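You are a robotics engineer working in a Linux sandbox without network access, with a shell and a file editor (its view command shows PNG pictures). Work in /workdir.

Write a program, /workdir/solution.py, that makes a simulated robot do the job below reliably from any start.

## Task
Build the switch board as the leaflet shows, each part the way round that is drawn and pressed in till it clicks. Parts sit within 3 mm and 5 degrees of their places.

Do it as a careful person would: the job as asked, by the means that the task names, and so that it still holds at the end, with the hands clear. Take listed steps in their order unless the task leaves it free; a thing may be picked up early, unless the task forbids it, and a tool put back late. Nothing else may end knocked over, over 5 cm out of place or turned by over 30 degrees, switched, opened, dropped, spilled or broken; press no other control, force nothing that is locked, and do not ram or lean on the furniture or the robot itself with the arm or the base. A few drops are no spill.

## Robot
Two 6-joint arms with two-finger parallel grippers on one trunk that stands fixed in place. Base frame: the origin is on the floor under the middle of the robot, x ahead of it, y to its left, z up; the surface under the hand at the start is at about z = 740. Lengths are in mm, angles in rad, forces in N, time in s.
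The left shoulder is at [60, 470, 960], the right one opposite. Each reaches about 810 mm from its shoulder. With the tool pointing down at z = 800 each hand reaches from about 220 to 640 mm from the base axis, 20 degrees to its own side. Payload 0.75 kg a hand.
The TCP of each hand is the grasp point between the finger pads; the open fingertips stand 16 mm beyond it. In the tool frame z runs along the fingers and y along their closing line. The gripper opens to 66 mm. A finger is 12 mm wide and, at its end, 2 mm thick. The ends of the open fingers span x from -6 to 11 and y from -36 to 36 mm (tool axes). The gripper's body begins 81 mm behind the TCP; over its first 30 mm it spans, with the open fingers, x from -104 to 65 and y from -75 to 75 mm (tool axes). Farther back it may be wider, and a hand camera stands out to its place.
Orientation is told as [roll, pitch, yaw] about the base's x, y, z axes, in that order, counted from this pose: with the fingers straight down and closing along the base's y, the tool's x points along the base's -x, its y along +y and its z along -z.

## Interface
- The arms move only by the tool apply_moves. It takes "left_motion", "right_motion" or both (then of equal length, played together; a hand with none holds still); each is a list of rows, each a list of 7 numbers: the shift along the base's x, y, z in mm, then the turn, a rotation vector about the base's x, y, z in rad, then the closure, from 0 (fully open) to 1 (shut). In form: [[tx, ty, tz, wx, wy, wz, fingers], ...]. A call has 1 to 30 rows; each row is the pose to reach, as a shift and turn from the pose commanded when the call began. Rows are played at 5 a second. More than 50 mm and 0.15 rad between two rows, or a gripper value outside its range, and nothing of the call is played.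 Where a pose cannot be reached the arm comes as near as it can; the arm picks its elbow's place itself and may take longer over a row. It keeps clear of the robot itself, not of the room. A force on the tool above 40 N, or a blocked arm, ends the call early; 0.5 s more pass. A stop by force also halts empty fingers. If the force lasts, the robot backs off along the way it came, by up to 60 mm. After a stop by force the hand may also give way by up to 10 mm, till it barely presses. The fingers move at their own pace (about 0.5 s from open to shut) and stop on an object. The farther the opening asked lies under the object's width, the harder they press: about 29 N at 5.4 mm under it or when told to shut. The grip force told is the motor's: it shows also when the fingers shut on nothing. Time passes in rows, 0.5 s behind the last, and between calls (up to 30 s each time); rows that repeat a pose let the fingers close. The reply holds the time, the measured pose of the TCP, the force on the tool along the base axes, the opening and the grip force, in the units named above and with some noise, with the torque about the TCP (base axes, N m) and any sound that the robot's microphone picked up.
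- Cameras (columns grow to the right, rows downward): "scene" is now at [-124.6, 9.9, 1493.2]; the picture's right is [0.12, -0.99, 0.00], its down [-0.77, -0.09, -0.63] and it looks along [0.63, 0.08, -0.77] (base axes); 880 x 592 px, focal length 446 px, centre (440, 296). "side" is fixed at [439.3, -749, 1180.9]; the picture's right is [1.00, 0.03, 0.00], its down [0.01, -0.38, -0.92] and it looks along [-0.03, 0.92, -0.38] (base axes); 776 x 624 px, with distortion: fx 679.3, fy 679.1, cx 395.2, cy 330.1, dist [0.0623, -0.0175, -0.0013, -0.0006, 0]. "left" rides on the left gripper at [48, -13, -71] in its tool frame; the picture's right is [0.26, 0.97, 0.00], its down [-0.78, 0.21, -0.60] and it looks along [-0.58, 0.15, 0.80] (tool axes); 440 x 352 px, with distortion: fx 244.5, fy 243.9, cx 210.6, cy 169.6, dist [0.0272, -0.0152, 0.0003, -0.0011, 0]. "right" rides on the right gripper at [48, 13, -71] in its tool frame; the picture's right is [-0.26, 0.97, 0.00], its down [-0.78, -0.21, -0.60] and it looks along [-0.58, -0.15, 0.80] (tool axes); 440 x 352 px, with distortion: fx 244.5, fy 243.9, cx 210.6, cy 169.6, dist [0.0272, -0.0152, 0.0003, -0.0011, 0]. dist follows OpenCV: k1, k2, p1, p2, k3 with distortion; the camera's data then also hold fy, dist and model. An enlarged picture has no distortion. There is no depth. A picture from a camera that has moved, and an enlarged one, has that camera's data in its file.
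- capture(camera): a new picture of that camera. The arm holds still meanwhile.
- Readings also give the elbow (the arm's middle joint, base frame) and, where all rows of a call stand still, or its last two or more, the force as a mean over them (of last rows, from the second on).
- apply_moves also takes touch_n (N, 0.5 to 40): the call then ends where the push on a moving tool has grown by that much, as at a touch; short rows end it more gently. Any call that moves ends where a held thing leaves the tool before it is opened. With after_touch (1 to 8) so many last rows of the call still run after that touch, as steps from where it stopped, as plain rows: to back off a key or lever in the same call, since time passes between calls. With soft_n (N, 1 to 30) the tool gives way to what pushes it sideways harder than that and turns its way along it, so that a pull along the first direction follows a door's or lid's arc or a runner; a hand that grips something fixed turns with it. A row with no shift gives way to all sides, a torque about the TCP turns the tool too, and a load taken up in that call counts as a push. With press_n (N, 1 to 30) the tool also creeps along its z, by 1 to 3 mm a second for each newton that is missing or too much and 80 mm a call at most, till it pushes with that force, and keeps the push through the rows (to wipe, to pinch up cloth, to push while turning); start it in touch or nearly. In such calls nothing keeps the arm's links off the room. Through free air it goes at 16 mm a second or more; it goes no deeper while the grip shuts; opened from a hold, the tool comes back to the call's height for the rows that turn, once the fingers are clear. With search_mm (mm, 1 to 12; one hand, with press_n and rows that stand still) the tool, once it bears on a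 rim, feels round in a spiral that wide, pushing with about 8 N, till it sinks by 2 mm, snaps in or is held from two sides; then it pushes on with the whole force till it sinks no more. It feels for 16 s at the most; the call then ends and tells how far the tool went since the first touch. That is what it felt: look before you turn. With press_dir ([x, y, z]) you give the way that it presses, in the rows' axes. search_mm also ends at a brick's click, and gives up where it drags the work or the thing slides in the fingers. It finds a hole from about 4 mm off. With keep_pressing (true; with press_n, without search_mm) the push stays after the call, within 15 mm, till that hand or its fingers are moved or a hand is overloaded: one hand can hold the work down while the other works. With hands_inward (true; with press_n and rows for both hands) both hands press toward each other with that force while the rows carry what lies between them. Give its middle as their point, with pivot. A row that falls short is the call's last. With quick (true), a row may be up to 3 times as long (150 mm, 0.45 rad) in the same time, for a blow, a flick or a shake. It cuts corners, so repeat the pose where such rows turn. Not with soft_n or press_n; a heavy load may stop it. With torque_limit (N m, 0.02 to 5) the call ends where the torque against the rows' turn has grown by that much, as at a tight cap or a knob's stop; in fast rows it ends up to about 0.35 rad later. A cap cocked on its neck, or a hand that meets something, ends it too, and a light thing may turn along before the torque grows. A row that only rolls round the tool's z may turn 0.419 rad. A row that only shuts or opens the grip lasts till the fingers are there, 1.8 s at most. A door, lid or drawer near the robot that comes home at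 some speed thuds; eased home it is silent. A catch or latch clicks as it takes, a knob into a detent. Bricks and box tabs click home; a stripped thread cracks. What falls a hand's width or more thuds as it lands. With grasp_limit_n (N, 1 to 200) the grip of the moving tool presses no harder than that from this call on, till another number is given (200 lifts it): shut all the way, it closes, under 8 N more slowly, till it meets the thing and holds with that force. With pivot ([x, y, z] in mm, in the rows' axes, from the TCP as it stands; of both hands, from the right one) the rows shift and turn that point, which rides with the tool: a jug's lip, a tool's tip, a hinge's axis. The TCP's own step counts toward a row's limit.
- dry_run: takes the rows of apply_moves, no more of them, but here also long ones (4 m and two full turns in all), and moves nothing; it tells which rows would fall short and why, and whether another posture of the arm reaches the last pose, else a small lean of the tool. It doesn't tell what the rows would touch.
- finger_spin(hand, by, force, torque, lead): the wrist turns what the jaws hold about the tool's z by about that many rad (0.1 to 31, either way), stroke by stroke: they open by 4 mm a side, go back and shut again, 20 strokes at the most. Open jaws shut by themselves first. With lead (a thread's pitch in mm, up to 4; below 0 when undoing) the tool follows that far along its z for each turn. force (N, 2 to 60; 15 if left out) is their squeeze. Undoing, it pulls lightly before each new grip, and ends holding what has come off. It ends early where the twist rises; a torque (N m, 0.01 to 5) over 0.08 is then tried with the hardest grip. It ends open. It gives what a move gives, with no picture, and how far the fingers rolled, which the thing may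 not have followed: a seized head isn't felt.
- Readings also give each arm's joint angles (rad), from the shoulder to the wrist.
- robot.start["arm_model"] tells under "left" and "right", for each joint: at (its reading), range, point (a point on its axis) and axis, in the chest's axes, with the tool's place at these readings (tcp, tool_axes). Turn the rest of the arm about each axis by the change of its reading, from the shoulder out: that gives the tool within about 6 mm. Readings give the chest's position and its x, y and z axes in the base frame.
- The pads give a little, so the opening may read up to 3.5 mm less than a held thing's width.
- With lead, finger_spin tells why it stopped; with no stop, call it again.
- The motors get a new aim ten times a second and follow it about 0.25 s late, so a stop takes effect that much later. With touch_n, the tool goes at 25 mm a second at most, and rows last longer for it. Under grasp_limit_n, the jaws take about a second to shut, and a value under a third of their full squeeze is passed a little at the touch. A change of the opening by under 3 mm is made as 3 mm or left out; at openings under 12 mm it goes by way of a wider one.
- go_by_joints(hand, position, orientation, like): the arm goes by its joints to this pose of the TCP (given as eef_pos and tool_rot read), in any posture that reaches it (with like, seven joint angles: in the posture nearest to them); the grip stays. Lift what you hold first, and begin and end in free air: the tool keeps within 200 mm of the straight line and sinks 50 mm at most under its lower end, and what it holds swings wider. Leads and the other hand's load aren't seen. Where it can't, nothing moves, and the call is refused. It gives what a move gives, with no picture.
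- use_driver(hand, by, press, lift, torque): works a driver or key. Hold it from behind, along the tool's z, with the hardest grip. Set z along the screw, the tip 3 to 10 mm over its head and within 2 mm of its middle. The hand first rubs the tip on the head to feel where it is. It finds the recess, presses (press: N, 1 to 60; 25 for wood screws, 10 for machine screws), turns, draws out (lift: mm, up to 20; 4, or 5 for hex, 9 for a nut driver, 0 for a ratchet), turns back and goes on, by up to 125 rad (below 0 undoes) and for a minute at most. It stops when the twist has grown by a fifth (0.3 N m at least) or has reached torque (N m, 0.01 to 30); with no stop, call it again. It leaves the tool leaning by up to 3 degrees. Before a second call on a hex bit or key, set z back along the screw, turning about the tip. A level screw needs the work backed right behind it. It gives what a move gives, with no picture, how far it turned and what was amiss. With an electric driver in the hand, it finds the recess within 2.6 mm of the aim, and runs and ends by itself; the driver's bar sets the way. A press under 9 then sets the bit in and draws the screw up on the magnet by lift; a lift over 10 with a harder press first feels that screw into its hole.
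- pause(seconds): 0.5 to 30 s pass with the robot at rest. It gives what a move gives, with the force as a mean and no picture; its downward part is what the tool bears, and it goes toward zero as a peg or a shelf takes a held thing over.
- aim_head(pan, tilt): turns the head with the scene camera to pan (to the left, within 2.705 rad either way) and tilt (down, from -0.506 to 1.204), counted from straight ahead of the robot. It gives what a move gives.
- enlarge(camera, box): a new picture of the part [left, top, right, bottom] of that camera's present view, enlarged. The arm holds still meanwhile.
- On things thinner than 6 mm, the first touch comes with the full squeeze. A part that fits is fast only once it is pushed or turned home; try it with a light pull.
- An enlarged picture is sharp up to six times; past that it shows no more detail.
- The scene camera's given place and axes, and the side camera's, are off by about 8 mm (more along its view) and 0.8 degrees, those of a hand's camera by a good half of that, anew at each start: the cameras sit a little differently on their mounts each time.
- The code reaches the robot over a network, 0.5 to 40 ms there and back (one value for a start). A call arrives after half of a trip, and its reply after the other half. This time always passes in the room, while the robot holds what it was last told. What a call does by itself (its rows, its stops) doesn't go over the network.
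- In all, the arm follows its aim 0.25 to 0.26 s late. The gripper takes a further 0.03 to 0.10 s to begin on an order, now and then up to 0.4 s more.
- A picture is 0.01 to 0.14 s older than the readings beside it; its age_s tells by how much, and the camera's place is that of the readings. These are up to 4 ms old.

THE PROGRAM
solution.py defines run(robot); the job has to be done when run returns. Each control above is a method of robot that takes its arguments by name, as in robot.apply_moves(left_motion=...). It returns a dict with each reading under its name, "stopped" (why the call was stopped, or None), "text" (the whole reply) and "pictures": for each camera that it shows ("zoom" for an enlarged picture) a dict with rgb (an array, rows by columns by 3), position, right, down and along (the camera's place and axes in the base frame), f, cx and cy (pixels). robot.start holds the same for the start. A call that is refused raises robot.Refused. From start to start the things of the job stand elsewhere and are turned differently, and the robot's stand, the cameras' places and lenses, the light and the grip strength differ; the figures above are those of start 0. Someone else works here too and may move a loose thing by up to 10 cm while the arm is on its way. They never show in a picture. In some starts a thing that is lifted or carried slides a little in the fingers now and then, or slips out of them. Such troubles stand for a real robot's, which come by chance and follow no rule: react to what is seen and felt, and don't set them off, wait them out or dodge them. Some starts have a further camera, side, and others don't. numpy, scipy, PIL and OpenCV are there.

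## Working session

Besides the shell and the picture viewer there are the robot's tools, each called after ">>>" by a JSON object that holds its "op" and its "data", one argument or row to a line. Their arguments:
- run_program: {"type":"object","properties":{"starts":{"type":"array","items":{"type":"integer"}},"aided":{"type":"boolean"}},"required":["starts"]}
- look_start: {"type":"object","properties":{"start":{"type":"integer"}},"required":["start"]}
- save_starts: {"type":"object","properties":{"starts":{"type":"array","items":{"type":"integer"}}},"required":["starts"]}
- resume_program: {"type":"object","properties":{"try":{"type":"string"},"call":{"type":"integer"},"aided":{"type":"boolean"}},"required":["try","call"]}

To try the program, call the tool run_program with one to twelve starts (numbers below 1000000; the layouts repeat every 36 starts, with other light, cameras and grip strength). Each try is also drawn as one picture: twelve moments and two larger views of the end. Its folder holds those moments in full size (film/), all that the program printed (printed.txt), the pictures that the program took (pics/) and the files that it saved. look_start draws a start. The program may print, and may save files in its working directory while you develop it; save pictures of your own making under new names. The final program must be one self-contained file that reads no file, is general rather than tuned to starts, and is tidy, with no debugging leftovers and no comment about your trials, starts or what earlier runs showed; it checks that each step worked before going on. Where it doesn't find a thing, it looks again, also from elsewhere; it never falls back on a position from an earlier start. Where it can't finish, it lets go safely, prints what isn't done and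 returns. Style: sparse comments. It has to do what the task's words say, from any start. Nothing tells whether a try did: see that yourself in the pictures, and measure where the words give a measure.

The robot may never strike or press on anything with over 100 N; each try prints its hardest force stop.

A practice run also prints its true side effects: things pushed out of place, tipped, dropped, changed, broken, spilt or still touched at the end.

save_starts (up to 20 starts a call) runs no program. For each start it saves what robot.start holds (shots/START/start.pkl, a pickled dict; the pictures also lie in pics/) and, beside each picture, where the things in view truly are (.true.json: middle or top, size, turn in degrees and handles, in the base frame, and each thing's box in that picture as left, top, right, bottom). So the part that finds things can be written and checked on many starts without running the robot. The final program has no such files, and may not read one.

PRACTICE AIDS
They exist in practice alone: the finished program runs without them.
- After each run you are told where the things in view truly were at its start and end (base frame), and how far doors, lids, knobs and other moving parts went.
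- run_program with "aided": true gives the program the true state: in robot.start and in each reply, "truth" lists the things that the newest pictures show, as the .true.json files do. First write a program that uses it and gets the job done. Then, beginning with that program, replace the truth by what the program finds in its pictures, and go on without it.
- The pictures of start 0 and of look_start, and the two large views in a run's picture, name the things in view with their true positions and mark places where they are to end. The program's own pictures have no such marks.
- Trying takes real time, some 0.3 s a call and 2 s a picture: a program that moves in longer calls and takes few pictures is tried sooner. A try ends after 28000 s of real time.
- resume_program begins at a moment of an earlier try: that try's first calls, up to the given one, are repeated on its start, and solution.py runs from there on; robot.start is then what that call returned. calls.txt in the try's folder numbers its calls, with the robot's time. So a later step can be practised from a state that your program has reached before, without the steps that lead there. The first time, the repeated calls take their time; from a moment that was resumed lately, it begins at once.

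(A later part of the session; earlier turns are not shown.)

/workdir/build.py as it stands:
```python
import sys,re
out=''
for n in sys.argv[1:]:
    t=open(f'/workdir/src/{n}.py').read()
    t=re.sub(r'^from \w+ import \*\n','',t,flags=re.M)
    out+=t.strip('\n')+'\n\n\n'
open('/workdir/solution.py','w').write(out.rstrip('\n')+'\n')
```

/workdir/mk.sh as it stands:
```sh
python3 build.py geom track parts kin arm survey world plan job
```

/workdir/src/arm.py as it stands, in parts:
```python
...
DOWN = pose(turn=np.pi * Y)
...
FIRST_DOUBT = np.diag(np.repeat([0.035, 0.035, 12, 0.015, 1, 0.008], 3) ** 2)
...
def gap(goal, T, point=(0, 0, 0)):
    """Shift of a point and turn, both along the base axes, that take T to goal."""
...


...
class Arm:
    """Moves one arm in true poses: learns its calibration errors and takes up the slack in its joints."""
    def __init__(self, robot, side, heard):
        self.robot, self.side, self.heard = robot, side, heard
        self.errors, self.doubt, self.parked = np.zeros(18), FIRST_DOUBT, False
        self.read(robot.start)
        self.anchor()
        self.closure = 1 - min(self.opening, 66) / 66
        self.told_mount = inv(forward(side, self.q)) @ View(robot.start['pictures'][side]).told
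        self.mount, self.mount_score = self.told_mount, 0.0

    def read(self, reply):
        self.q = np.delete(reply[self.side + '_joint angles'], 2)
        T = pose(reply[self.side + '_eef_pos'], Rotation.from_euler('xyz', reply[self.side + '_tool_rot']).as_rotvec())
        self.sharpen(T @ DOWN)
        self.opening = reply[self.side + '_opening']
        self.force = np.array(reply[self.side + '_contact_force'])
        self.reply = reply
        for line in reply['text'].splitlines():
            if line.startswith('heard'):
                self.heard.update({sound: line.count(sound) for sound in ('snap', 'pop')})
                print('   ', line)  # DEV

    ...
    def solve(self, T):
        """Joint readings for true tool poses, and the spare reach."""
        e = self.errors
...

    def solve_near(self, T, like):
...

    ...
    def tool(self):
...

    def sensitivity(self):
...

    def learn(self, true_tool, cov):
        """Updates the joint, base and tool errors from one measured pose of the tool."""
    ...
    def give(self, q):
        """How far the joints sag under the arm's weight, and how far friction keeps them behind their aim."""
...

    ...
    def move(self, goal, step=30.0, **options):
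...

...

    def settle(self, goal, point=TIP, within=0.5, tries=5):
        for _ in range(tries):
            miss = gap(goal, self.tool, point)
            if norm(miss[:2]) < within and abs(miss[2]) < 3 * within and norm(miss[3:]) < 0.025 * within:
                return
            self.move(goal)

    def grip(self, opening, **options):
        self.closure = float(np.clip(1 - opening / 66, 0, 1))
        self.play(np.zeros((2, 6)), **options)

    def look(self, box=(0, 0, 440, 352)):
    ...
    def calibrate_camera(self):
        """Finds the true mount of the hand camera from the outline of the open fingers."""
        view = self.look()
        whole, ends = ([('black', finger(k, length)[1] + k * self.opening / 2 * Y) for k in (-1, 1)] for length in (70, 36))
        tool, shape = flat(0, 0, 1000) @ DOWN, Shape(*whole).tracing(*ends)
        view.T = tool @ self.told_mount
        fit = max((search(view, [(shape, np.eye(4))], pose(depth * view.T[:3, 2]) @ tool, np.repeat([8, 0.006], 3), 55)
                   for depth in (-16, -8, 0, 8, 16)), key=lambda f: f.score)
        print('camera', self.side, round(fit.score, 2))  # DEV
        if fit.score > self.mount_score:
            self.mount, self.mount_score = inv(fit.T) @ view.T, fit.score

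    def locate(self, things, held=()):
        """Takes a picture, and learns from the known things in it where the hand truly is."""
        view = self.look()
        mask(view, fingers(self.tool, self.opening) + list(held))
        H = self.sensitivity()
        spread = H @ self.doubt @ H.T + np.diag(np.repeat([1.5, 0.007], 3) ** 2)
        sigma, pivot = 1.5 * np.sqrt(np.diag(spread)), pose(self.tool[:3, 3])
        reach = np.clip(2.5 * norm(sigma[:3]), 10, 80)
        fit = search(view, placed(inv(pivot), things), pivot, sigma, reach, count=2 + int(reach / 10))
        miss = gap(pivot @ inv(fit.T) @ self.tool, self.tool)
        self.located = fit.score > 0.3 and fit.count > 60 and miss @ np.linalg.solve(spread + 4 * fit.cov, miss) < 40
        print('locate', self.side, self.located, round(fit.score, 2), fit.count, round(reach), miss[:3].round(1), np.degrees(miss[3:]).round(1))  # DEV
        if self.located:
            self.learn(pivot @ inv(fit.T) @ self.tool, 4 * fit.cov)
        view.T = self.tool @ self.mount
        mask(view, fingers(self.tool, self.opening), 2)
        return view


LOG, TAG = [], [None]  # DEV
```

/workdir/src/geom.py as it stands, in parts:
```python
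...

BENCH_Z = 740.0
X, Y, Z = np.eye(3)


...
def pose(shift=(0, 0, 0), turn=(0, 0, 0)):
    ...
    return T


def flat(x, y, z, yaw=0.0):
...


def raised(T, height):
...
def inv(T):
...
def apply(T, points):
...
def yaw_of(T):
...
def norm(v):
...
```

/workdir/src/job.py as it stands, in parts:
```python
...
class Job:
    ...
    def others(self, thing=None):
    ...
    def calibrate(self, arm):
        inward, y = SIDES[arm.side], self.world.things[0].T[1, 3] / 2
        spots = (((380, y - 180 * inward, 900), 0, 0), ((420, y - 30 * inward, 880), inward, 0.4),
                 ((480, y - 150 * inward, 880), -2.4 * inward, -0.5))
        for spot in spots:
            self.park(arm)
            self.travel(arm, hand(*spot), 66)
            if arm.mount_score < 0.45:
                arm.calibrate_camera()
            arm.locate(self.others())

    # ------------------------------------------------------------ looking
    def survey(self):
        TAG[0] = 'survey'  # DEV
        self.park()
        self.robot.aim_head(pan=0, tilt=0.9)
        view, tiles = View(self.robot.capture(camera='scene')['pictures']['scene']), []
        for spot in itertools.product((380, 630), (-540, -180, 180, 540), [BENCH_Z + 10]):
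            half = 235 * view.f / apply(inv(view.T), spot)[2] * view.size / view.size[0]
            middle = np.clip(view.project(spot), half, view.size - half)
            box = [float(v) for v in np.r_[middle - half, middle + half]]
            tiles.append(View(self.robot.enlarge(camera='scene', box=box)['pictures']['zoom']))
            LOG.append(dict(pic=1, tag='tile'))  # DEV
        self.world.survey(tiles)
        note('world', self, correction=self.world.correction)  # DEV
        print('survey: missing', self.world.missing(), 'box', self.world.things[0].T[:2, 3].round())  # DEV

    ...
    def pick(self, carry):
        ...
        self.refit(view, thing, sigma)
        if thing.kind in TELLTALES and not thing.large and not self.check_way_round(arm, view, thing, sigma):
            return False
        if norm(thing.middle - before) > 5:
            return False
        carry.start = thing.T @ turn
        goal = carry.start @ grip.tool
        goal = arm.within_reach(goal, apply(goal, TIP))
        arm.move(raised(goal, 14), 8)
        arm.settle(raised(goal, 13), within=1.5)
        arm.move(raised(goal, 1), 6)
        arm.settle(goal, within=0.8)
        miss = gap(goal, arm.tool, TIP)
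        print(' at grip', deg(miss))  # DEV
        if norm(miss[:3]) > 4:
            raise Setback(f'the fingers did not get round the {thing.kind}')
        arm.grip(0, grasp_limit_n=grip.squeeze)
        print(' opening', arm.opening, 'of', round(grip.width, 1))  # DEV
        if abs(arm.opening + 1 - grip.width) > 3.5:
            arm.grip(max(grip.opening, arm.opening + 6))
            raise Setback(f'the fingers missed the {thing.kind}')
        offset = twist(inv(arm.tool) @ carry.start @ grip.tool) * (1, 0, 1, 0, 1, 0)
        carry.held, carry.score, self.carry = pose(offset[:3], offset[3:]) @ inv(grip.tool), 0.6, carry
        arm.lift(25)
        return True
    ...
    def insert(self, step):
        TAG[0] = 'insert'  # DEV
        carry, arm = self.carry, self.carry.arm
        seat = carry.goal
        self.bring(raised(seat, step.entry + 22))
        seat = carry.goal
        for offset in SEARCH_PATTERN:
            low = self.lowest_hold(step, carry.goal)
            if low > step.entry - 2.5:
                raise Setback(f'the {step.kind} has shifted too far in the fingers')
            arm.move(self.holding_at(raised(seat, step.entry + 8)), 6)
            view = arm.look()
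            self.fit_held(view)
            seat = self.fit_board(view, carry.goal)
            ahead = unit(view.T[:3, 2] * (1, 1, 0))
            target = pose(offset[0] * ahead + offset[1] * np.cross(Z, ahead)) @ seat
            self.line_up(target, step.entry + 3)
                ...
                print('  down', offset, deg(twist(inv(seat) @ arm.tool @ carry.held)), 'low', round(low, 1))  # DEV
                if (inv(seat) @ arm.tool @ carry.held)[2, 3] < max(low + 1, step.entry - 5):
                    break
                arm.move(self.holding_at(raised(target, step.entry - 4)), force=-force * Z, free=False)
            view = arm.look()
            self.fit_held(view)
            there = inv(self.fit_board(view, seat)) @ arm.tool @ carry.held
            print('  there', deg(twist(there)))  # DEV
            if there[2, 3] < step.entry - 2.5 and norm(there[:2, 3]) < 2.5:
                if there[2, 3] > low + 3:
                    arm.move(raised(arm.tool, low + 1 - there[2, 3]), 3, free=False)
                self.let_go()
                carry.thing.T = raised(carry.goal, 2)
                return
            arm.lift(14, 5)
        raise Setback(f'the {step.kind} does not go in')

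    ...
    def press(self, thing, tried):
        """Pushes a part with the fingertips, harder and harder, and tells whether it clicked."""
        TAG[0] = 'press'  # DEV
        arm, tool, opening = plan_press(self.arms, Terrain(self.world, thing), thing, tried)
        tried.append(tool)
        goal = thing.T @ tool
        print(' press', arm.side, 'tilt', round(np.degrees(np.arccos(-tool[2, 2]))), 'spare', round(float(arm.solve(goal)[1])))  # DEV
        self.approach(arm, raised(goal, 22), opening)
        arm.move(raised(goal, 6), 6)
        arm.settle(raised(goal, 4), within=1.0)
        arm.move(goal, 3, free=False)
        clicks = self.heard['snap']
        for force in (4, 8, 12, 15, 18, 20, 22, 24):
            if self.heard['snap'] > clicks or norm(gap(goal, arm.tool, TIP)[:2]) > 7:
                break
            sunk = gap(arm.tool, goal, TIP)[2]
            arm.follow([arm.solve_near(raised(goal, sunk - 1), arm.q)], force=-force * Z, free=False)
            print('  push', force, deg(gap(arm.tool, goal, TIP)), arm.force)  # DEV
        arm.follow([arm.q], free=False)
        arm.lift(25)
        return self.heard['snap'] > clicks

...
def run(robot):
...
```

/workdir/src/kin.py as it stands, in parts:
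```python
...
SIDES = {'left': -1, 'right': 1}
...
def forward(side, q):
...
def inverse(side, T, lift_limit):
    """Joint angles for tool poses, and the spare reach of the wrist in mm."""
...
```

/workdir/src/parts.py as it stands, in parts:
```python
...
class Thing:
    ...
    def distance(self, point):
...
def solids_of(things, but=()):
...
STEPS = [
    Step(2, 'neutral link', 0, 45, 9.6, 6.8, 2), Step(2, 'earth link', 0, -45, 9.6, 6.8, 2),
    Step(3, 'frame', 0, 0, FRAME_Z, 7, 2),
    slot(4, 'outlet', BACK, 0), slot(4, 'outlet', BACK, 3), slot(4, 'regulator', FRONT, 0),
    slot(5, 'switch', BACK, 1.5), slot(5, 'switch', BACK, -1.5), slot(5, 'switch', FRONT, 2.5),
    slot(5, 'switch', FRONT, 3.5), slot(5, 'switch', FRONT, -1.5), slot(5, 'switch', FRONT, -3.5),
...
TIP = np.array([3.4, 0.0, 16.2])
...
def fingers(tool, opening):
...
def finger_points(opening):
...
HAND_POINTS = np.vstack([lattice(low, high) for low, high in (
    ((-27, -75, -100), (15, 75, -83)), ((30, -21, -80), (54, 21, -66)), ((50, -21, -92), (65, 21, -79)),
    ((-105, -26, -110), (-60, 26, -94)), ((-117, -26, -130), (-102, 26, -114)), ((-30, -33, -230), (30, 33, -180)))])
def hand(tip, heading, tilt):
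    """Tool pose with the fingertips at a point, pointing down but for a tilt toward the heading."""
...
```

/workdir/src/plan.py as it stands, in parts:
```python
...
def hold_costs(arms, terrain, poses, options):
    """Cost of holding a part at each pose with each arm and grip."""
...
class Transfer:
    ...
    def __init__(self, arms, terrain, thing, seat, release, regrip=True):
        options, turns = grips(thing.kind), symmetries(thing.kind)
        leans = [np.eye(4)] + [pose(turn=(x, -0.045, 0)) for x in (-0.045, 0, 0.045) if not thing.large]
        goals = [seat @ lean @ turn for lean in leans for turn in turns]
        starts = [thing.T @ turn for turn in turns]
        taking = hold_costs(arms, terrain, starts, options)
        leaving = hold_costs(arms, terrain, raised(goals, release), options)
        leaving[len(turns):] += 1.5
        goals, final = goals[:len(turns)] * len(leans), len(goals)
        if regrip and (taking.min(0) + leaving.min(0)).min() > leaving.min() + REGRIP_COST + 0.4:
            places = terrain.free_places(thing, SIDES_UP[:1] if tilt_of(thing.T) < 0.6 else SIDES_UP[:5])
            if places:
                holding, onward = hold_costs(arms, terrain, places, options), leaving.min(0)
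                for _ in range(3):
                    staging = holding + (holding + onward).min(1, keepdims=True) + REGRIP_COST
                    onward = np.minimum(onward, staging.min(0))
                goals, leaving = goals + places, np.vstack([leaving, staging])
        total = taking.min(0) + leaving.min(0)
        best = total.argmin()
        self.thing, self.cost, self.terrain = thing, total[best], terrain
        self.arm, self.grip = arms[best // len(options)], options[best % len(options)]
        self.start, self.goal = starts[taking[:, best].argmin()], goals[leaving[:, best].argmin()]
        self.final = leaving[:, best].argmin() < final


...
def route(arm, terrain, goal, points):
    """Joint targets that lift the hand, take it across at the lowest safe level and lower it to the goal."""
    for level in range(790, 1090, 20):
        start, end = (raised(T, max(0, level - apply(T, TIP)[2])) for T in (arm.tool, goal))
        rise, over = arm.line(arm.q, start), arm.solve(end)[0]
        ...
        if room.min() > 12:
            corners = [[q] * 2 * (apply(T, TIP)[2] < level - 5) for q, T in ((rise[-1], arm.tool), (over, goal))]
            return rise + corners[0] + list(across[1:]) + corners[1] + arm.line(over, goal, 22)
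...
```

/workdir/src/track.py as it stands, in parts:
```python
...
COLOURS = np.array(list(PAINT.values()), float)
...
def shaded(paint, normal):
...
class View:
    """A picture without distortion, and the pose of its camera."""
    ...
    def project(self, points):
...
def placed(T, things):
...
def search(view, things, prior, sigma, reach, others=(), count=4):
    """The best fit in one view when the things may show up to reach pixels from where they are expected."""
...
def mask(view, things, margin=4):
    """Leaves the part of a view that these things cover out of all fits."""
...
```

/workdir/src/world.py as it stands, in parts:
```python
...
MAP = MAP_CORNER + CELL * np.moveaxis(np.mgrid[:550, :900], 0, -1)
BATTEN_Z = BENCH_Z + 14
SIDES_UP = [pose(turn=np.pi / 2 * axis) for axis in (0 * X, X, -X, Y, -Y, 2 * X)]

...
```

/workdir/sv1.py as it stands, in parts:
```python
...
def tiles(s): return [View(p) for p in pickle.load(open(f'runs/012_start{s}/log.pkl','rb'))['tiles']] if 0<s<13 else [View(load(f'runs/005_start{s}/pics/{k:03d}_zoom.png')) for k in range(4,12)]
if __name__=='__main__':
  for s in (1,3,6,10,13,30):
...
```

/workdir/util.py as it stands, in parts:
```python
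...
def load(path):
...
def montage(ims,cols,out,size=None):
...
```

```bash
cd /workdir && sed -i 's/corners = \[\[q\] \* 2 \* (apply(T, TIP)\[2\] < level - 5) for q, T in/corners = [[q, q] if apply(T, TIP)[2] < level - 5 else [] for q, T in/' src/plan.py && cat > fake.py <<'EOF'
"""crude kinematic stand-in for code-path tests"""
from sv1 import *
from job import *
import job as J
class Fake:
    def __init__(s,n):
        w=pickle.load(open(f'tmp/w{n}.pkl','rb')); s.n=n; s.things=w.things; s.t=0; s.surveys=0; s.w=w
        s.q={k:inverse(k,hand((330,-130*SIDES[k],1000),0,0),1.22)[0] for k in SIDES}; s.aim={k:q-Arm.give(s.arm(k),q)[0] for k,q in s.q.items()}; s.open={k:66. for k in SIDES}; s.held=None
        s.start=s.reply(); s.start['pictures']={k:s.render(s.cam(k),244,(4,4),(2,2)) for k in SIDES}; s.snapped=[s.things[0]]; s.hook=None
    def arm(s,k): a=Arm.__new__(Arm); a.side=k; return a
    def cam(s,k):
        M=np.eye(4); g=-SIDES[k]; M[:3,:3]=Rotation.from_matrix(np.c_[(.26*g,.97,0),(-.78,.21*g,-.6),(-.58,.15*g,.8)]).as_matrix(); M[:3,3]=(48,-13*g,-71); return forward(k,s.q[k])@M
    def reply(s,text='',stopped=None):
        r=dict(stopped=stopped,text=text,time_s=round(s.t,1))
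        for k in SIDES:
            T=forward(k,s.q[k]); r[k+'_joint angles']=np.insert(s.q[k],2,0); r[k+'_eef_pos']=T[:3,3]; r[k+'_tool_rot']=Rotation.from_matrix((T@inv(DOWN))[:3,:3]).as_euler('xyz'); r[k+'_opening']=s.open[k]; r[k+'_contact_force']=[0,0,0]
        return r
    def render(s,T,f,size,c):
        p=dict(rgb=np.zeros((size[1],size[0],3),np.uint8),f=f,cx=c[0],cy=c[1],right=T[:3,0],down=T[:3,1],along=T[:3,2],position=T[:3,3]); v=View(p)
        im=np.tile(COLOURS[0].astype(np.uint8),(size[1]*2,size[0]*2,1)); zb=np.zeros(im.shape[:2],np.float32)
        for sh,P in solids_of(s.things)+[x for k in SIDES for x in fingers(forward(k,s.q[k]),s.open[k])]:
            C=inv(T)@P
            for i,sol in enumerate(sh.solids):
                pc=apply(C,sol)
                if pc[:,2].min()<3: continue
                px=(v.project(apply(P,sol))+.5)*2-.5
                for j in range(sh.first[i],np.r_[sh.first,len(sh.planes)][i+1]):
                    n=C[:3,:3]@sh.planes[j,:3]; on=np.abs(sol@sh.planes[j,:3]+sh.planes[j,3])<.01; d=n@pc[on][0]
                    if d>-1e-3: continue
                    lo=np.clip(px[on].min(0).astype(int),0,np.array(size)*2); hi=np.clip(px[on].max(0).astype(int)+2,0,np.array(size)*2)
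                    if (hi<=lo).any(): continue
                    u,w=np.meshgrid(*(np.arange(a,b,dtype=np.float32) for a,b in zip(lo,hi)),sparse=True); h=cv2.convexHull(np.float32(px[on]))[:,0]; m=True
                    for a,b in zip(h,np.roll(h,-1,0)): m=m&((b[0]-a[0])*(w-a[1])-(b[1]-a[1])*(u-a[0])>=0)
                    iz=(n[0]*((u+.5)/2-c[0])/f+n[1]*((w+.5)/2-c[1])/f+n[2])/d; Zb=zb[lo[1]:hi[1],lo[0]:hi[0]]; m=m&(iz>Zb); Zb[m]=iz[m]
                    im[lo[1]:hi[1],lo[0]:hi[0]][m]=shaded(sh.paints[[j]],(P[:3,:3]@sh.planes[j,:3])[None])[0]
        p['rgb']=cv2.resize(im,size,interpolation=cv2.INTER_AREA); return p
    def head(s): T=np.eye(4); c,n=np.cos(.9),np.sin(.9); T[:3]=np.c_[(0,-1,0),(-n,0,-c),(c,0,-n),(-125,0,1493)]; return T
    def aim_head(s,**k): return s.reply()
    def capture(s,camera): return dict(s.reply(),pictures=dict(scene=s.render(s.head(),446,(880,592),(440,296))))
    def enlarge(s,camera,box):
        T,f,size,c=(s.head(),446,(880,592),(440,296)) if camera=='scene' else (s.cam(camera),244,(440,352),(220,176)); k=size[0]/(box[2]-box[0])
        return dict(s.reply(),pictures=dict(zoom=s.render(T,f*k,size,((c[0]-box[0])*k,(c[1]-box[1])*k))))
    def apply_moves(s,left_motion=None,right_motion=None,**o):
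        k='left' if left_motion else 'right'; rows=np.array(left_motion or right_motion); O=forward(k,s.aim[k]); a=s.arm(k); a.errors=np.zeros(18); text=''; assert len(rows)<=30
        for r in rows:
            T=pose(turn=r[3:6])@O; T[:3,3]=O[:3,3]+r[:3]; s.aim[k]=a.solve_near(T,s.aim[k]); sag,sl=a.give(s.aim[k]); sag,sl=a.give(s.aim[k]+sag); q=np.clip(s.q[k],s.aim[k]+sag-sl,s.aim[k]+sag+sl); s.t+=.2
            T=forward(k,q); P=apply(T,np.vstack([finger_points(s.open[k]),HAND_POINTS])); hit=[(t,t.shape.distance(apply(inv(t.T),P)).min()) for t in s.things if not(s.held and s.held[0] is t)]; t,d=min(hit,key=lambda h:h[1])
            if TAG[0]=='press' and apply(T,TIP)[2]<apply(forward(k,s.q[k]),TIP)[2]-3 and len(rows)<8 and (d<0 or s.touch):
                s.touch=s.touch or t
                if apply(T,TIP)[2]<apply(forward(k,s.q[k]),TIP)[2]-15 and s.touch not in s.snapped: s.snapped.append(s.touch); s.touch.T=raised(s.touch.T,-2); text='heard: snap'
            else:
                s.q[k]=q; s.touch=None
                if d<-1.3: print('!!! HIT',t.kind,round(d,1),TAG[0])
            if s.held and s.held[2]==k: s.held[0].T=T@s.held[1]
            want=66*(1-r[6])
            if s.held and s.held[2]==k:
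                if want>s.open[k]:
                    t=s.held[0]; s.held=None; s.open[k]=want
                    for st in STEPS:
                        S=s.things[0].T@st.place; D=inv(S)@t.T
                        if st.kind==t.kind and norm(D[:2,3])<3: t.T=S@flat(0,0,2,yaw_of(D))
            else:
                s.open[k]=want
                if want==0 and 'grasp_limit_n' in o:
                    L=TIP+np.array([(x,y,-1) for x in(-5,0,5) for y in np.arange(-33,33,.25)])
                    for t in s.things:
                        ins=t.shape.distance(apply(inv(t.T)@T,L))<0
                        if ins.any(): s.open[k]=np.ptp(L[ins,1])-1; s.held=(t,pose(-(L[ins,1].max()+L[ins,1].min())/2*Y)@inv(T)@t.T,k)
            if s.hook and s.hook(s,k): return s.reply('heard: thud','the held thing left the tool')
        s.t+=.5; return s.reply(text)
    touch=None
if __name__=='__main__':
    import os; r=Fake(int(sys.argv[1])); os.chdir('tmp'); run(r); print(r.t)
EOF
export OMP_NUM_THREADS=1 OPENBLAS_NUM_THREADS=1; time python3 fake.py 0 > tmp/a.txt 2>&1; head -70 tmp/a.txt | cut -c1-160; grep -E "SETBACK|HIT|Error|not done" tmp/a.txt | uniq -c | head -30; tail -1 tmp/a.txt
```

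```text
survey: missing [] box [560. 141.]
camera left 0.13
locate left True 0.63 1151 80 [-15.  -19.6   3.7] [-0.3  0.4  0.5]
camera left 0.62
locate left False 0.27 1403 18 [ 4.9 16.8 -3.4] [ 1.  -1.7  1.5]
locate left False 0.73 1086 20 [13.  21.1 -1.5] [ 0.9 -0.8 -0.4]
camera right 0.15
locate right True 0.8 1072 80 [  5.2  -6.  -16.4] [ 0.  0. -0.]
camera right 0.91
locate right False 0.25 1568 18 [-9.1  4.8 14.6] [ 1.1 -1.4  1.1]
locate right False 0.14 1211 17 [-12.4   5.7  13.7] [-0.6 -3.3 -0.3]
STEP neutral link [ 0. 45.]
CARRY neutral link left cost 0.01 w 14 tilt -15 tip [ 0.  0. 10.] spare 84,48 FINAL t 28.2
locate left False 0.07 751 28 [11.3  8.8  8.1] [-0.1  2.5  0.6]
 fit neutral link 0.07 215 [-7.4 -5.  -0.   0.   0.   0.5]
SETBACK the neutral link is not where it was
Traceback (most recent call last):
  File "/workdir/src/job.py", line 318, in build
    self.advance(step, tried)
    ~~~~~~~~~~~~^^^^^^^^^^^^^
  File "/workdir/src/job.py", line 292, in advance
    if self.pick(carry):
       ~~~~~~~~~^^^^^^^
  File "/workdir/src/job.py", line 132, in pick
    self.refit(view, thing, sigma)
    ~~~~~~~~~~^^^^^^^^^^^^^^^^^^^^
  File "/workdir/src/job.py", line 80, in refit
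    raise Setback(f'the {thing.kind} is not where it was')
arm.Setback: the neutral link is not where it was

During handling of the above exception, another exception occurred:

Traceback (most recent call last):
  File "/workdir/src/job.py", line 337, in run
    job.build()
    ~~~~~~~~~^^
  File "/workdir/src/job.py", line 322, in build
    self.recover()
    ~~~~~~~~~~~~^^
  File "/workdir/src/job.py", line 307, in recover
    self.survey()
    ~~~~~~~~~~~^^
  File "/workdir/src/job.py", line 70, in survey
    self.world.survey(tiles)
    ~~~~~~~~~~~~~~~~~^^^^^^^
  File "/workdir/src/world.py", line 99, in survey
    self.find_parts(view, SIDES_UP[:1] if first else SIDES_UP)
    ~~~~~~~~~~~~~~~^^^^^^^^^^^^^^^^^^^^^^^^^^^^^^^^^^^^^^^^^^^
  File "/workdir/src/world.py", line 143, in find_parts
    where &= (grow(view.bare | view.covered(solids_of(self.things), 0), 25) > 0) & view.unexplained(solids_of(self.things))
                                                                                   ~~~~~~~~~~~~~~~~^^^^^^^^^^^^^^^^^^^^^^^^
  File "/workdir/src/survey.py", line 99, in unexplained
    explained = np.float32(self.covered([(s, T) for s, T in things if s.radius < 60 and T[2, 3] < BATTEN_Z], 1))
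                                                                                                  ^^^^^^^^
NameError: name 'BATTEN_Z' is not defined

                                                                                                                                                                
not done: ['neutral link', 'earth link', 'frame', 'outlet', 'outlet', 'regulator', 'switch', 'switch', 'switch', 'switch', 'switch', 'switch', 'fuse base', 'neo
65.10000000000035
      1 SETBACK the neutral link is not where it was
      1 NameError: name 'BATTEN_Z' is not defined
      1 not done: ['neutral link', 'earth link', 'frame', 'outlet', 'outlet', 'regulator', 'switch', 'switch', 'switch', 'switch', 'switch', 'switch', 'fuse base', 'neon', 'aerial outlet', 'bell push', 'fuse carrier', 'knob', 'cover']
65.10000000000035
real	0m20.594s
user	0m20.508s
sys	0m0.620s
```

```bash
cd /workdir && python3 - <<'EOF'
from fake import *
r=Fake(0); ims=[]
for spot in (((380,250,900),0,0),((420,100,880),-1,.4)):
    r.q['left']=inverse('left',hand(*spot),1.22)[0]; t0=time.time(); ims.append(r.enlarge('left',(0,0,440,352))['pictures']['zoom']['rgb']); print(time.time()-t0)
montage(ims,2,'tmp/m.png')
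EOF
```

```text
0.07927751541137695
0.05901908874511719
```

View /workdir/tmp/m.png

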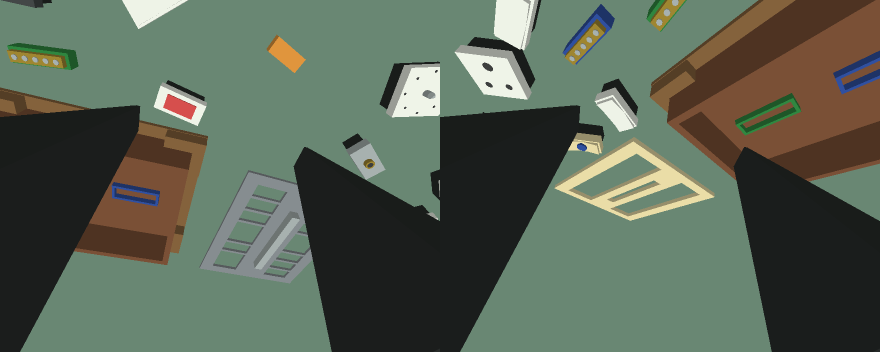

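```bash
cd /workdir && python3 - <<'EOF'
t=open('src/arm.py').read()
t=t.replace('''        view = self.look()
        whole, ends''','''        view = self.look()
        view.hidden[:] = 0
        whole, ends''')
old=t[t.index('    def locate(self'):t.index('LOG, TAG = ')]
new='''    def locate(self, things, held=()):
        """Takes a picture, and learns from the known things in it where the hand truly is."""
        view = self.look()
        mask(view, fingers(self.tool, self.opening) + list(held))
        H, pivot = self.sensitivity(), pose(self.tool[:3, 3])
        for doubt, least in ((self.doubt, 0.3), (self.doubt + 0.1 * FIRST_DOUBT, 0.45)):
            spread = H @ doubt @ H.T + np.diag(np.repeat([1.5, 0.007], 3) ** 2)
            sigma = 1.5 * np.sqrt(np.diag(spread))
            reach = np.clip(2.5 * norm(sigma[:3]), 10, 80)
            fit = search(view, placed(inv(pivot), things), pivot, sigma, reach, count=2 + int(reach / 10))
            seen = pivot @ inv(fit.T) @ self.tool
            miss = gap(seen, self.tool)
            print('locate', self.side, round(fit.score, 2), fit.count, round(reach), miss[:3].round(1), np.degrees(miss[3:]).round(1))  # DEV
            if fit.score > least and fit.count > 60 and miss @ np.linalg.solve(spread + 4 * fit.cov, miss) < 30:
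                self.doubt = doubt
                self.learn(seen, 4 * fit.cov)
                break
        view.T = self.tool @ self.mount
        mask(view, fingers(self.tool, self.opening), 2)
        return view


'''
t=t.replace(old,new)
t=t.replace("self.told_mount, 0.0","self.told_mount, 0.3")
open('src/arm.py','w').write(t)
t=open('src/world.py').read()
t=t.replace("BATTEN_Z = BENCH_Z + 14\n","")
open('src/world.py','w').write(t)
t=open('src/geom.py').read()
t=t.replace("BENCH_Z = 740.0\n","BENCH_Z = 740.0\nBATTEN_Z = BENCH_Z + 14\n")
open('src/geom.py','w').write(t)
t=open('src/job.py').read()
t=t.replace('''                arm.calibrate_camera()
            arm.locate(self.others())''','''                arm.calibrate_camera()
            if arm.mount_score > 0.3:
                arm.locate(self.others())''')
open('src/job.py','w').write(t)
EOF
export OMP_NUM_THREADS=1 OPENBLAS_NUM_THREADS=1; time python3 fake.py 0 > tmp/a.txt 2>&1; head -50 tmp/a.txt | cut -c1-160; grep -E "SETBACK|HIT|Error|not done" tmp/a.txt | uniq -c | head -30; tail -1 tmp/a.txt
```

```text
survey: missing [] box [560. 141.]
camera left 0.63
locate left 0.76 1300 80 [-0.4 -0.2 -0. ] [ 0. -0.  0.]
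locate left 0.77 1412 19 [ 0.2 -0.1 -0.1] [0.1 0.  0. ]
locate left 0.72 1056 15 [ 0.1 -0.1  0.2] [-0.   0.1 -0. ]
camera right 0.66
locate right 0.81 1101 80 [-0.2 -0.1 -0.4] [ 0.  0. -0.]
locate right 0.69 1563 18 [-0.1  0.1  0.4] [-0.1  0.   0. ]
locate right 0.74 1127 15 [ 0.1 -0.4  0.4] [0.1 0.1 0. ]
STEP neutral link [ 0. 45.]
CARRY neutral link left cost 0.01 w 14 tilt -15 tip [ 0.  0. 10.] spare 82,51 FINAL t 28.2
locate left 0.68 729 14 [-0.  -0.1  0.1] [0.1 0.  0. ]
 fit neutral link 0.78 210 [-0.2 -0.   0.4 -0.1  0.5 -0. ]
 at grip [ 0.  -0.1 -1.  -0.  -0.  -0. ]
 opening 12.5 of 13.7
locate left 0.82 305 13 [ 0.5  0.4 -0.4] [-0.1  0.4 -0. ]
  held 0.87 218 [-0.1  0.   0.2  0.1 -0.   0.1] open 12.5
  held 0.84 207 [-0.   0.1  0.  -0.5 -0.1 -0.1] open 12.5
  board 0.88 132 [ 0.   0.2  0.  -0.  -0.2  0. ]
   line [ 0.   0.   9.8  0.   0.  -0. ]
  down (0, 0) [ 0.   0.1  0.5  0.   0.  -0. ] low 1.5
  held 0.88 187 [-0.  -0.1  0.   1.  -0.   0.3] open 12.5
  board 0.91 136 [ 0.   0.2  0.   0.  -0.2  0. ]
  there [-0.3 -0.1  0.4 -0.   1.2 -0.1]
locate left 0.72 562 11 [ 0.2  0.2 -0. ] [-0.1  0.1 -0.1]
 fit neutral link 0.84 177 [ 0.6  0.3  0.6  0.4 -2.2  0.1]
 press left tilt 15 spare 66
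locate left 0.75 408 10 [-0.1 -0.   0. ] [ 0.  -0.2  0. ]
  push 4 [-0.1 -0.1  0.  -0.  -0.  -0. ] [0 0 0]
  push 8 [-0.1 -0.1  0.  -0.  -0.  -0. ] [0 0 0]
    heard: snap
  push 12 [-0.1 -0.1  0.  -0.  -0.  -0. ] [0 0 0]
STEP earth link [  0. -45.]
CARRY earth link left cost 0.40 w 14 tilt -30 tip [ 0.  0. 11.] spare 160,31 FINAL t 88.2
locate left 0.69 571 11 [-0.6 -0.2  0.4] [ 0.1 -0.3  0.1]
 fit earth link 0.8 197 [ 0.2  0.1  0.3  0.  -0.   0. ]
 at grip [ 0. -0. -1. -0. -0.  0.]
 opening 12.5 of 13.7
locate left 0.85 418 11 [-0.1  0.2 -0.1] [-0.1 -0.1 -0. ]
  held 0.89 211 [-0.1  0.1  0.2 -0.  -0.1  0. ] open 12.5
  held 0.77 211 [-0.   0.1  0.  -0.5  0.1 -0.4] open 12.5
  board 0.81 342 [-0.   0.1  0.  -0.1 -0.1  0. ]
   line [ 0.   0.1  9.9  0.  -0.   0. ]
  down (0, 0) [ 0.  -0.   0.5 -0.  -0.  -0. ] low 1.5
  held 0.6 212 [ 0.1  0.2 -0.2 -1.4 -0.2 -0.8] open 12.5
  board 0.73 316 [-0.   0.1  0.1 -0.1  0.  -0. ]
  there [ 0.6 -0.1  0.6 -0.1 -1.6 -0. ]
locate left 0.77 721 10 [-0.1  0.1 -0. ] [-0.  -0.1 -0. ]
 fit earth link 0.7 193 [ 0.6 -0.   0.4 -0.2 -1.8 -0. ]
 press left tilt 30 spare 65
      1 SETBACK the fingers missed the frame
      6 SETBACK the cover has shifted too far in the fingers
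      1 not done: ['cover']
1219.1000000001081
real	1m55.251s
user	1m55.917s
sys	0m1.977s
```

```bash
cd /workdir && grep -A9 "STEP frame" tmp/a.txt | cut -c1-150;  grep -A12 "STEP cover" tmp/a.txt | cut -c1-150
```

```text
STEP frame [0. 0.]
CARRY frame left cost 1.25 w 14 tilt -30 tip [-45. -95.  -1.] spare 136,54 FINAL t 121.4
locate left 0.68 577 12 [ 1.   1.2 -0. ] [-0.1  0.2 -0. ]
 fit frame 0.75 369 [ 0.2 -0.1  0.4 -0.  -0.1  0.1]
 at grip [ 0.  0. -1.  0. -0.  0.]
 opening 35.0 of 13.9
SETBACK the fingers missed the frame
survey: missing [] box [560. 141.]
CARRY frame left cost 0.80 w 11 tilt 0 tip [ 0. 45.  2.] spare 24,29 FINAL t 136.0
locate left 0.79 665 11 [ 0.2  0.1 -0. ] [ 0.1 -0.2 -0. ]
STEP cover [0. 0.]
CARRY cover right cost 1.20 w 19 tilt -48 tip [78. 68.  0.] spare 124,26 FINAL t 1026.6
locate right 0.92 323 12 [ 0.5  0.4 -0.2] [-0.  -0.3  0. ]
 fit cover 0.92 326 [-0.2 -0.1  0.2  0.   0.2  0. ]
 at grip [-0.  0. -1. -0.  0.  0.]
 opening 17.5 of 19
locate right 0.75 263 11 [-0.4 -0.2 -0.2] [-0.   0.   0.1]
  held 0.87 222 [-0.1 -0.   0.  -0.   0.  -0.1] open 17.5
SETBACK the cover has shifted too far in the fingers
locate right 0.0 0 10 [0. 0. 0.] [0. 0. 0.]
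locate right 0.0 0 47 [0. 0. 0.] [0. 0. 0.]
  held 0.89 222 [ 0.1  0.  -0.   0.1  0.   0.1] open 17.5
 set down [-0.   0.   1.5  0.   0.   0. ]
```

```bash
cd /workdir && python3 - <<'EOF'
t=open('src/arm.py').read()
old=t[t.index('    def settle(self'):t.index('    def grip(self')]
t=t.replace(old,'''    def lower(self, goal, within=0.8):
        """Comes down on a pose in ever smaller steps, since a joint that turns back is less exact."""
        for attempt in range(8):
            miss = gap(goal, self.tool, TIP)
            if max(norm(miss[:2]), abs(miss[2]), 40 * norm(miss[3:])) < within * (1 + 0.2 * max(attempt - 4, 0)):
                return
            self.move(raised(goal, 0.27 * max(-miss[2] - 1, 0)), 2 + abs(miss[2]) / 5)

''')
open('src/arm.py','w').write(t)
t=open('src/job.py').read()
t=t.replace('''        arm.move(raised(goal, 14), 8)
        arm.settle(raised(goal, 13), within=1.5)
        arm.move(raised(goal, 1), 6)
        arm.settle(goal, within=0.8)
''','''        arm.lower(goal, 0.7 if thing.large else 1.0)
''')
t=t.replace('''        arm.move(raised(goal, 6), 6)
        arm.settle(raised(goal, 4), within=1.0)
''','''        arm.lower(raised(goal, 3), 1.5)
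''')
t=t.replace("if low > step.entry - 2.5:","if low > step.entry - 1.7:")
open('src/job.py','w').write(t)
EOF
export OMP_NUM_THREADS=1 OPENBLAS_NUM_THREADS=1; (python3 fake.py 0 > tmp/a.txt 2>&1 & python3 fake.py 7 > tmp/b.txt 2>&1; wait);  grep -E "SETBACK|HIT|Error|not done" tmp/a.txt tmp/b.txt | uniq -c | head -30;  grep -A22 "STEP cover" tmp/a.txt | cut -c1-150
```

```text
      1 tmp/a.txt:SETBACK the fingers missed the frame
      6 tmp/a.txt:SETBACK the cover has shifted too far in the fingers
      1 tmp/a.txt:not done: ['cover']
      6 tmp/b.txt:SETBACK the fingers missed the frame
      1 tmp/b.txt:not done: ['frame', 'outlet', 'outlet', 'regulator', 'switch', 'switch', 'switch', 'switch', 'switch', 'switch', 'fuse base', 'neon', 'aerial outlet', 'bell push', 'fuse carrier', 'knob', 'cover']
STEP cover [0. 0.]
CARRY cover right cost 1.20 w 19 tilt -48 tip [78. 68.  0.] spare 124,26 FINAL t 1065.7
locate right 0.92 325 12 [ 0.5  0.4 -0.2] [-0.  -0.3  0. ]
 fit cover 0.92 324 [-0.2 -0.1  0.1  0.   0.2  0. ]
 at grip [ 0.3 -0.4 -0.3 -0.   0.  -0.1]
 opening 17.5 of 19
locate right 0.76 262 11 [-0.4 -0.2 -0.2] [-0.  -0.   0.1]
  held 0.87 221 [-0.1 -0.   0.1 -0.2  0.  -0.1] open 17.5
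SETBACK the cover has shifted too far in the fingers
locate right 0.0 0 10 [0. 0. 0.] [0. 0. 0.]
locate right 0.0 0 47 [0. 0. 0.] [0. 0. 0.]
  held 0.9 217 [ 0.1  0.  -0.1  0.1 -0.   0.2] open 17.5
 set down [-0.   0.1  1.5  0.   0.   0. ]
survey: missing [] box [560. 141.]
CARRY cover right cost 1.21 w 19 tilt -48 tip [78. 68.  0.] spare 124,26 FINAL t 1071.4
locate right 0.92 323 10 [ 0.1  0.2 -0.2] [-0.  -0.2 -0. ]
 fit cover 0.92 327 [ 0.2  0.1  0.  -0.  -0.2  0. ]
 at grip [ 0.2 -0.3 -0.3 -0.   0.  -0. ]
 opening 17.75 of 19
locate right 0.75 258 11 [-0.2 -0.2 -0.1] [-0. -0.  0.]
  held 0.87 217 [-0.1  0.   0.1 -0.1  0.  -0.1] open 17.75
SETBACK the cover has shifted too far in the fingers
locate right 0.0 0 10 [0. 0. 0.] [0. 0. 0.]
```

```bash
cd /workdir && python3 - <<'EOF'
t=open('src/plan.py').read()
t=t.replace('''        leaving = hold_costs(arms, terrain, raised(goals, release), options)
''','''        high, low = (hold_costs(arms, terrain, raised(goals, share * release), options) for share in (1, 0.7))
        leaving = np.minimum(high + 0.8, low)
''')
open('src/plan.py','w').write(t)
t=open('src/job.py').read()
t=t.replace("if low > step.entry - 1.7:","if low > max(step.entry - 2, step.release + 1.5):")
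t=t.replace("if there[2, 3] < step.entry - 2.5 and","if there[2, 3] < max(step.entry - 2.5, low) and")
open('src/job.py','w').write(t)
t=open('fake.py').read()
t=t.replace("np.arange(-33,33,.25)","np.arange(-was/2,was/2,.25)").replace("                s.open[k]=want\n                if want==0","                was=s.open[k]+.1; s.open[k]=want\n                if want==0")
open('fake.py','w').write(t)
EOF
export OMP_NUM_THREADS=1 OPENBLAS_NUM_THREADS=1; (python3 fake.py 0 > tmp/a.txt 2>&1 & python3 fake.py 7 > tmp/b.txt 2>&1; wait);  grep -E "SETBACK|HIT|Error|not done" tmp/a.txt tmp/b.txt | uniq -c | head -30;  grep -A22 "STEP cover" tmp/a.txt | cut -c1-150; sh mk.sh
```

```text
      1 tmp/a.txt:not done: []
      1 tmp/b.txt:not done: []
STEP cover [0. 0.]
CARRY cover right cost 2.00 w 19 tilt -48 tip [78. 68.  0.] spare 124,26 FINAL t 1086.4
locate right 0.92 319 11 [ 0.3  0.2 -0.8] [-0.1 -0.2 -0. ]
 fit cover 0.92 322 [-0.3 -0.1  0.3  0.1  0.2  0. ]
 at grip [-0.   0.  -0.3 -0.   0.   0. ]
 opening 17.5 of 19
locate right 0.75 259 11 [-0.3 -0.2 -0. ] [0. 0. 0.]
  held 0.86 215 [-0.2 -0.   0.1 -0.1  0.1 -0.2] open 17.5
  held 0.88 215 [ 0.1  0.  -0.1  0.1 -0.   0.1] open 17.5
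  board 0.79 283 [-0.1 -0.   0.1 -0.1  0.  -0. ]
   line [ 0.1 -0.1 14.7 -0.   0.   0. ]
  down (0, 0) [ 0.1 -0.1 10.2  0.  -0.   0. ] low 11.3
  held 0.77 216 [-0. -0.  0.  0. -0. -0.] open 17.5
  board 0.77 295 [-0.2  0.   0.1 -0.   0.1 -0. ]
  there [ 0.3 -0.1 10.1  0.  -0.1  0.1]
locate right 0.52 662 10 [-0.2 -0.1 -0. ] [ 0. -0.  0.]
 fit cover 0.78 257 [ 0.3  0.   0.3 -0.1  0.8 -0. ]
 press left tilt 15 spare 48
locate left 0.68 1122 10 [-0.2  0.   0.1] [-0.1 -0.3  0. ]
  push 4 [-0. -0.  0. -0. -0. -0.] [0 0 0]
    heard: snap
  push 8 [-0. -0.  0. -0. -0. -0.] [0 0 0]
                                                                                                                                                      
```

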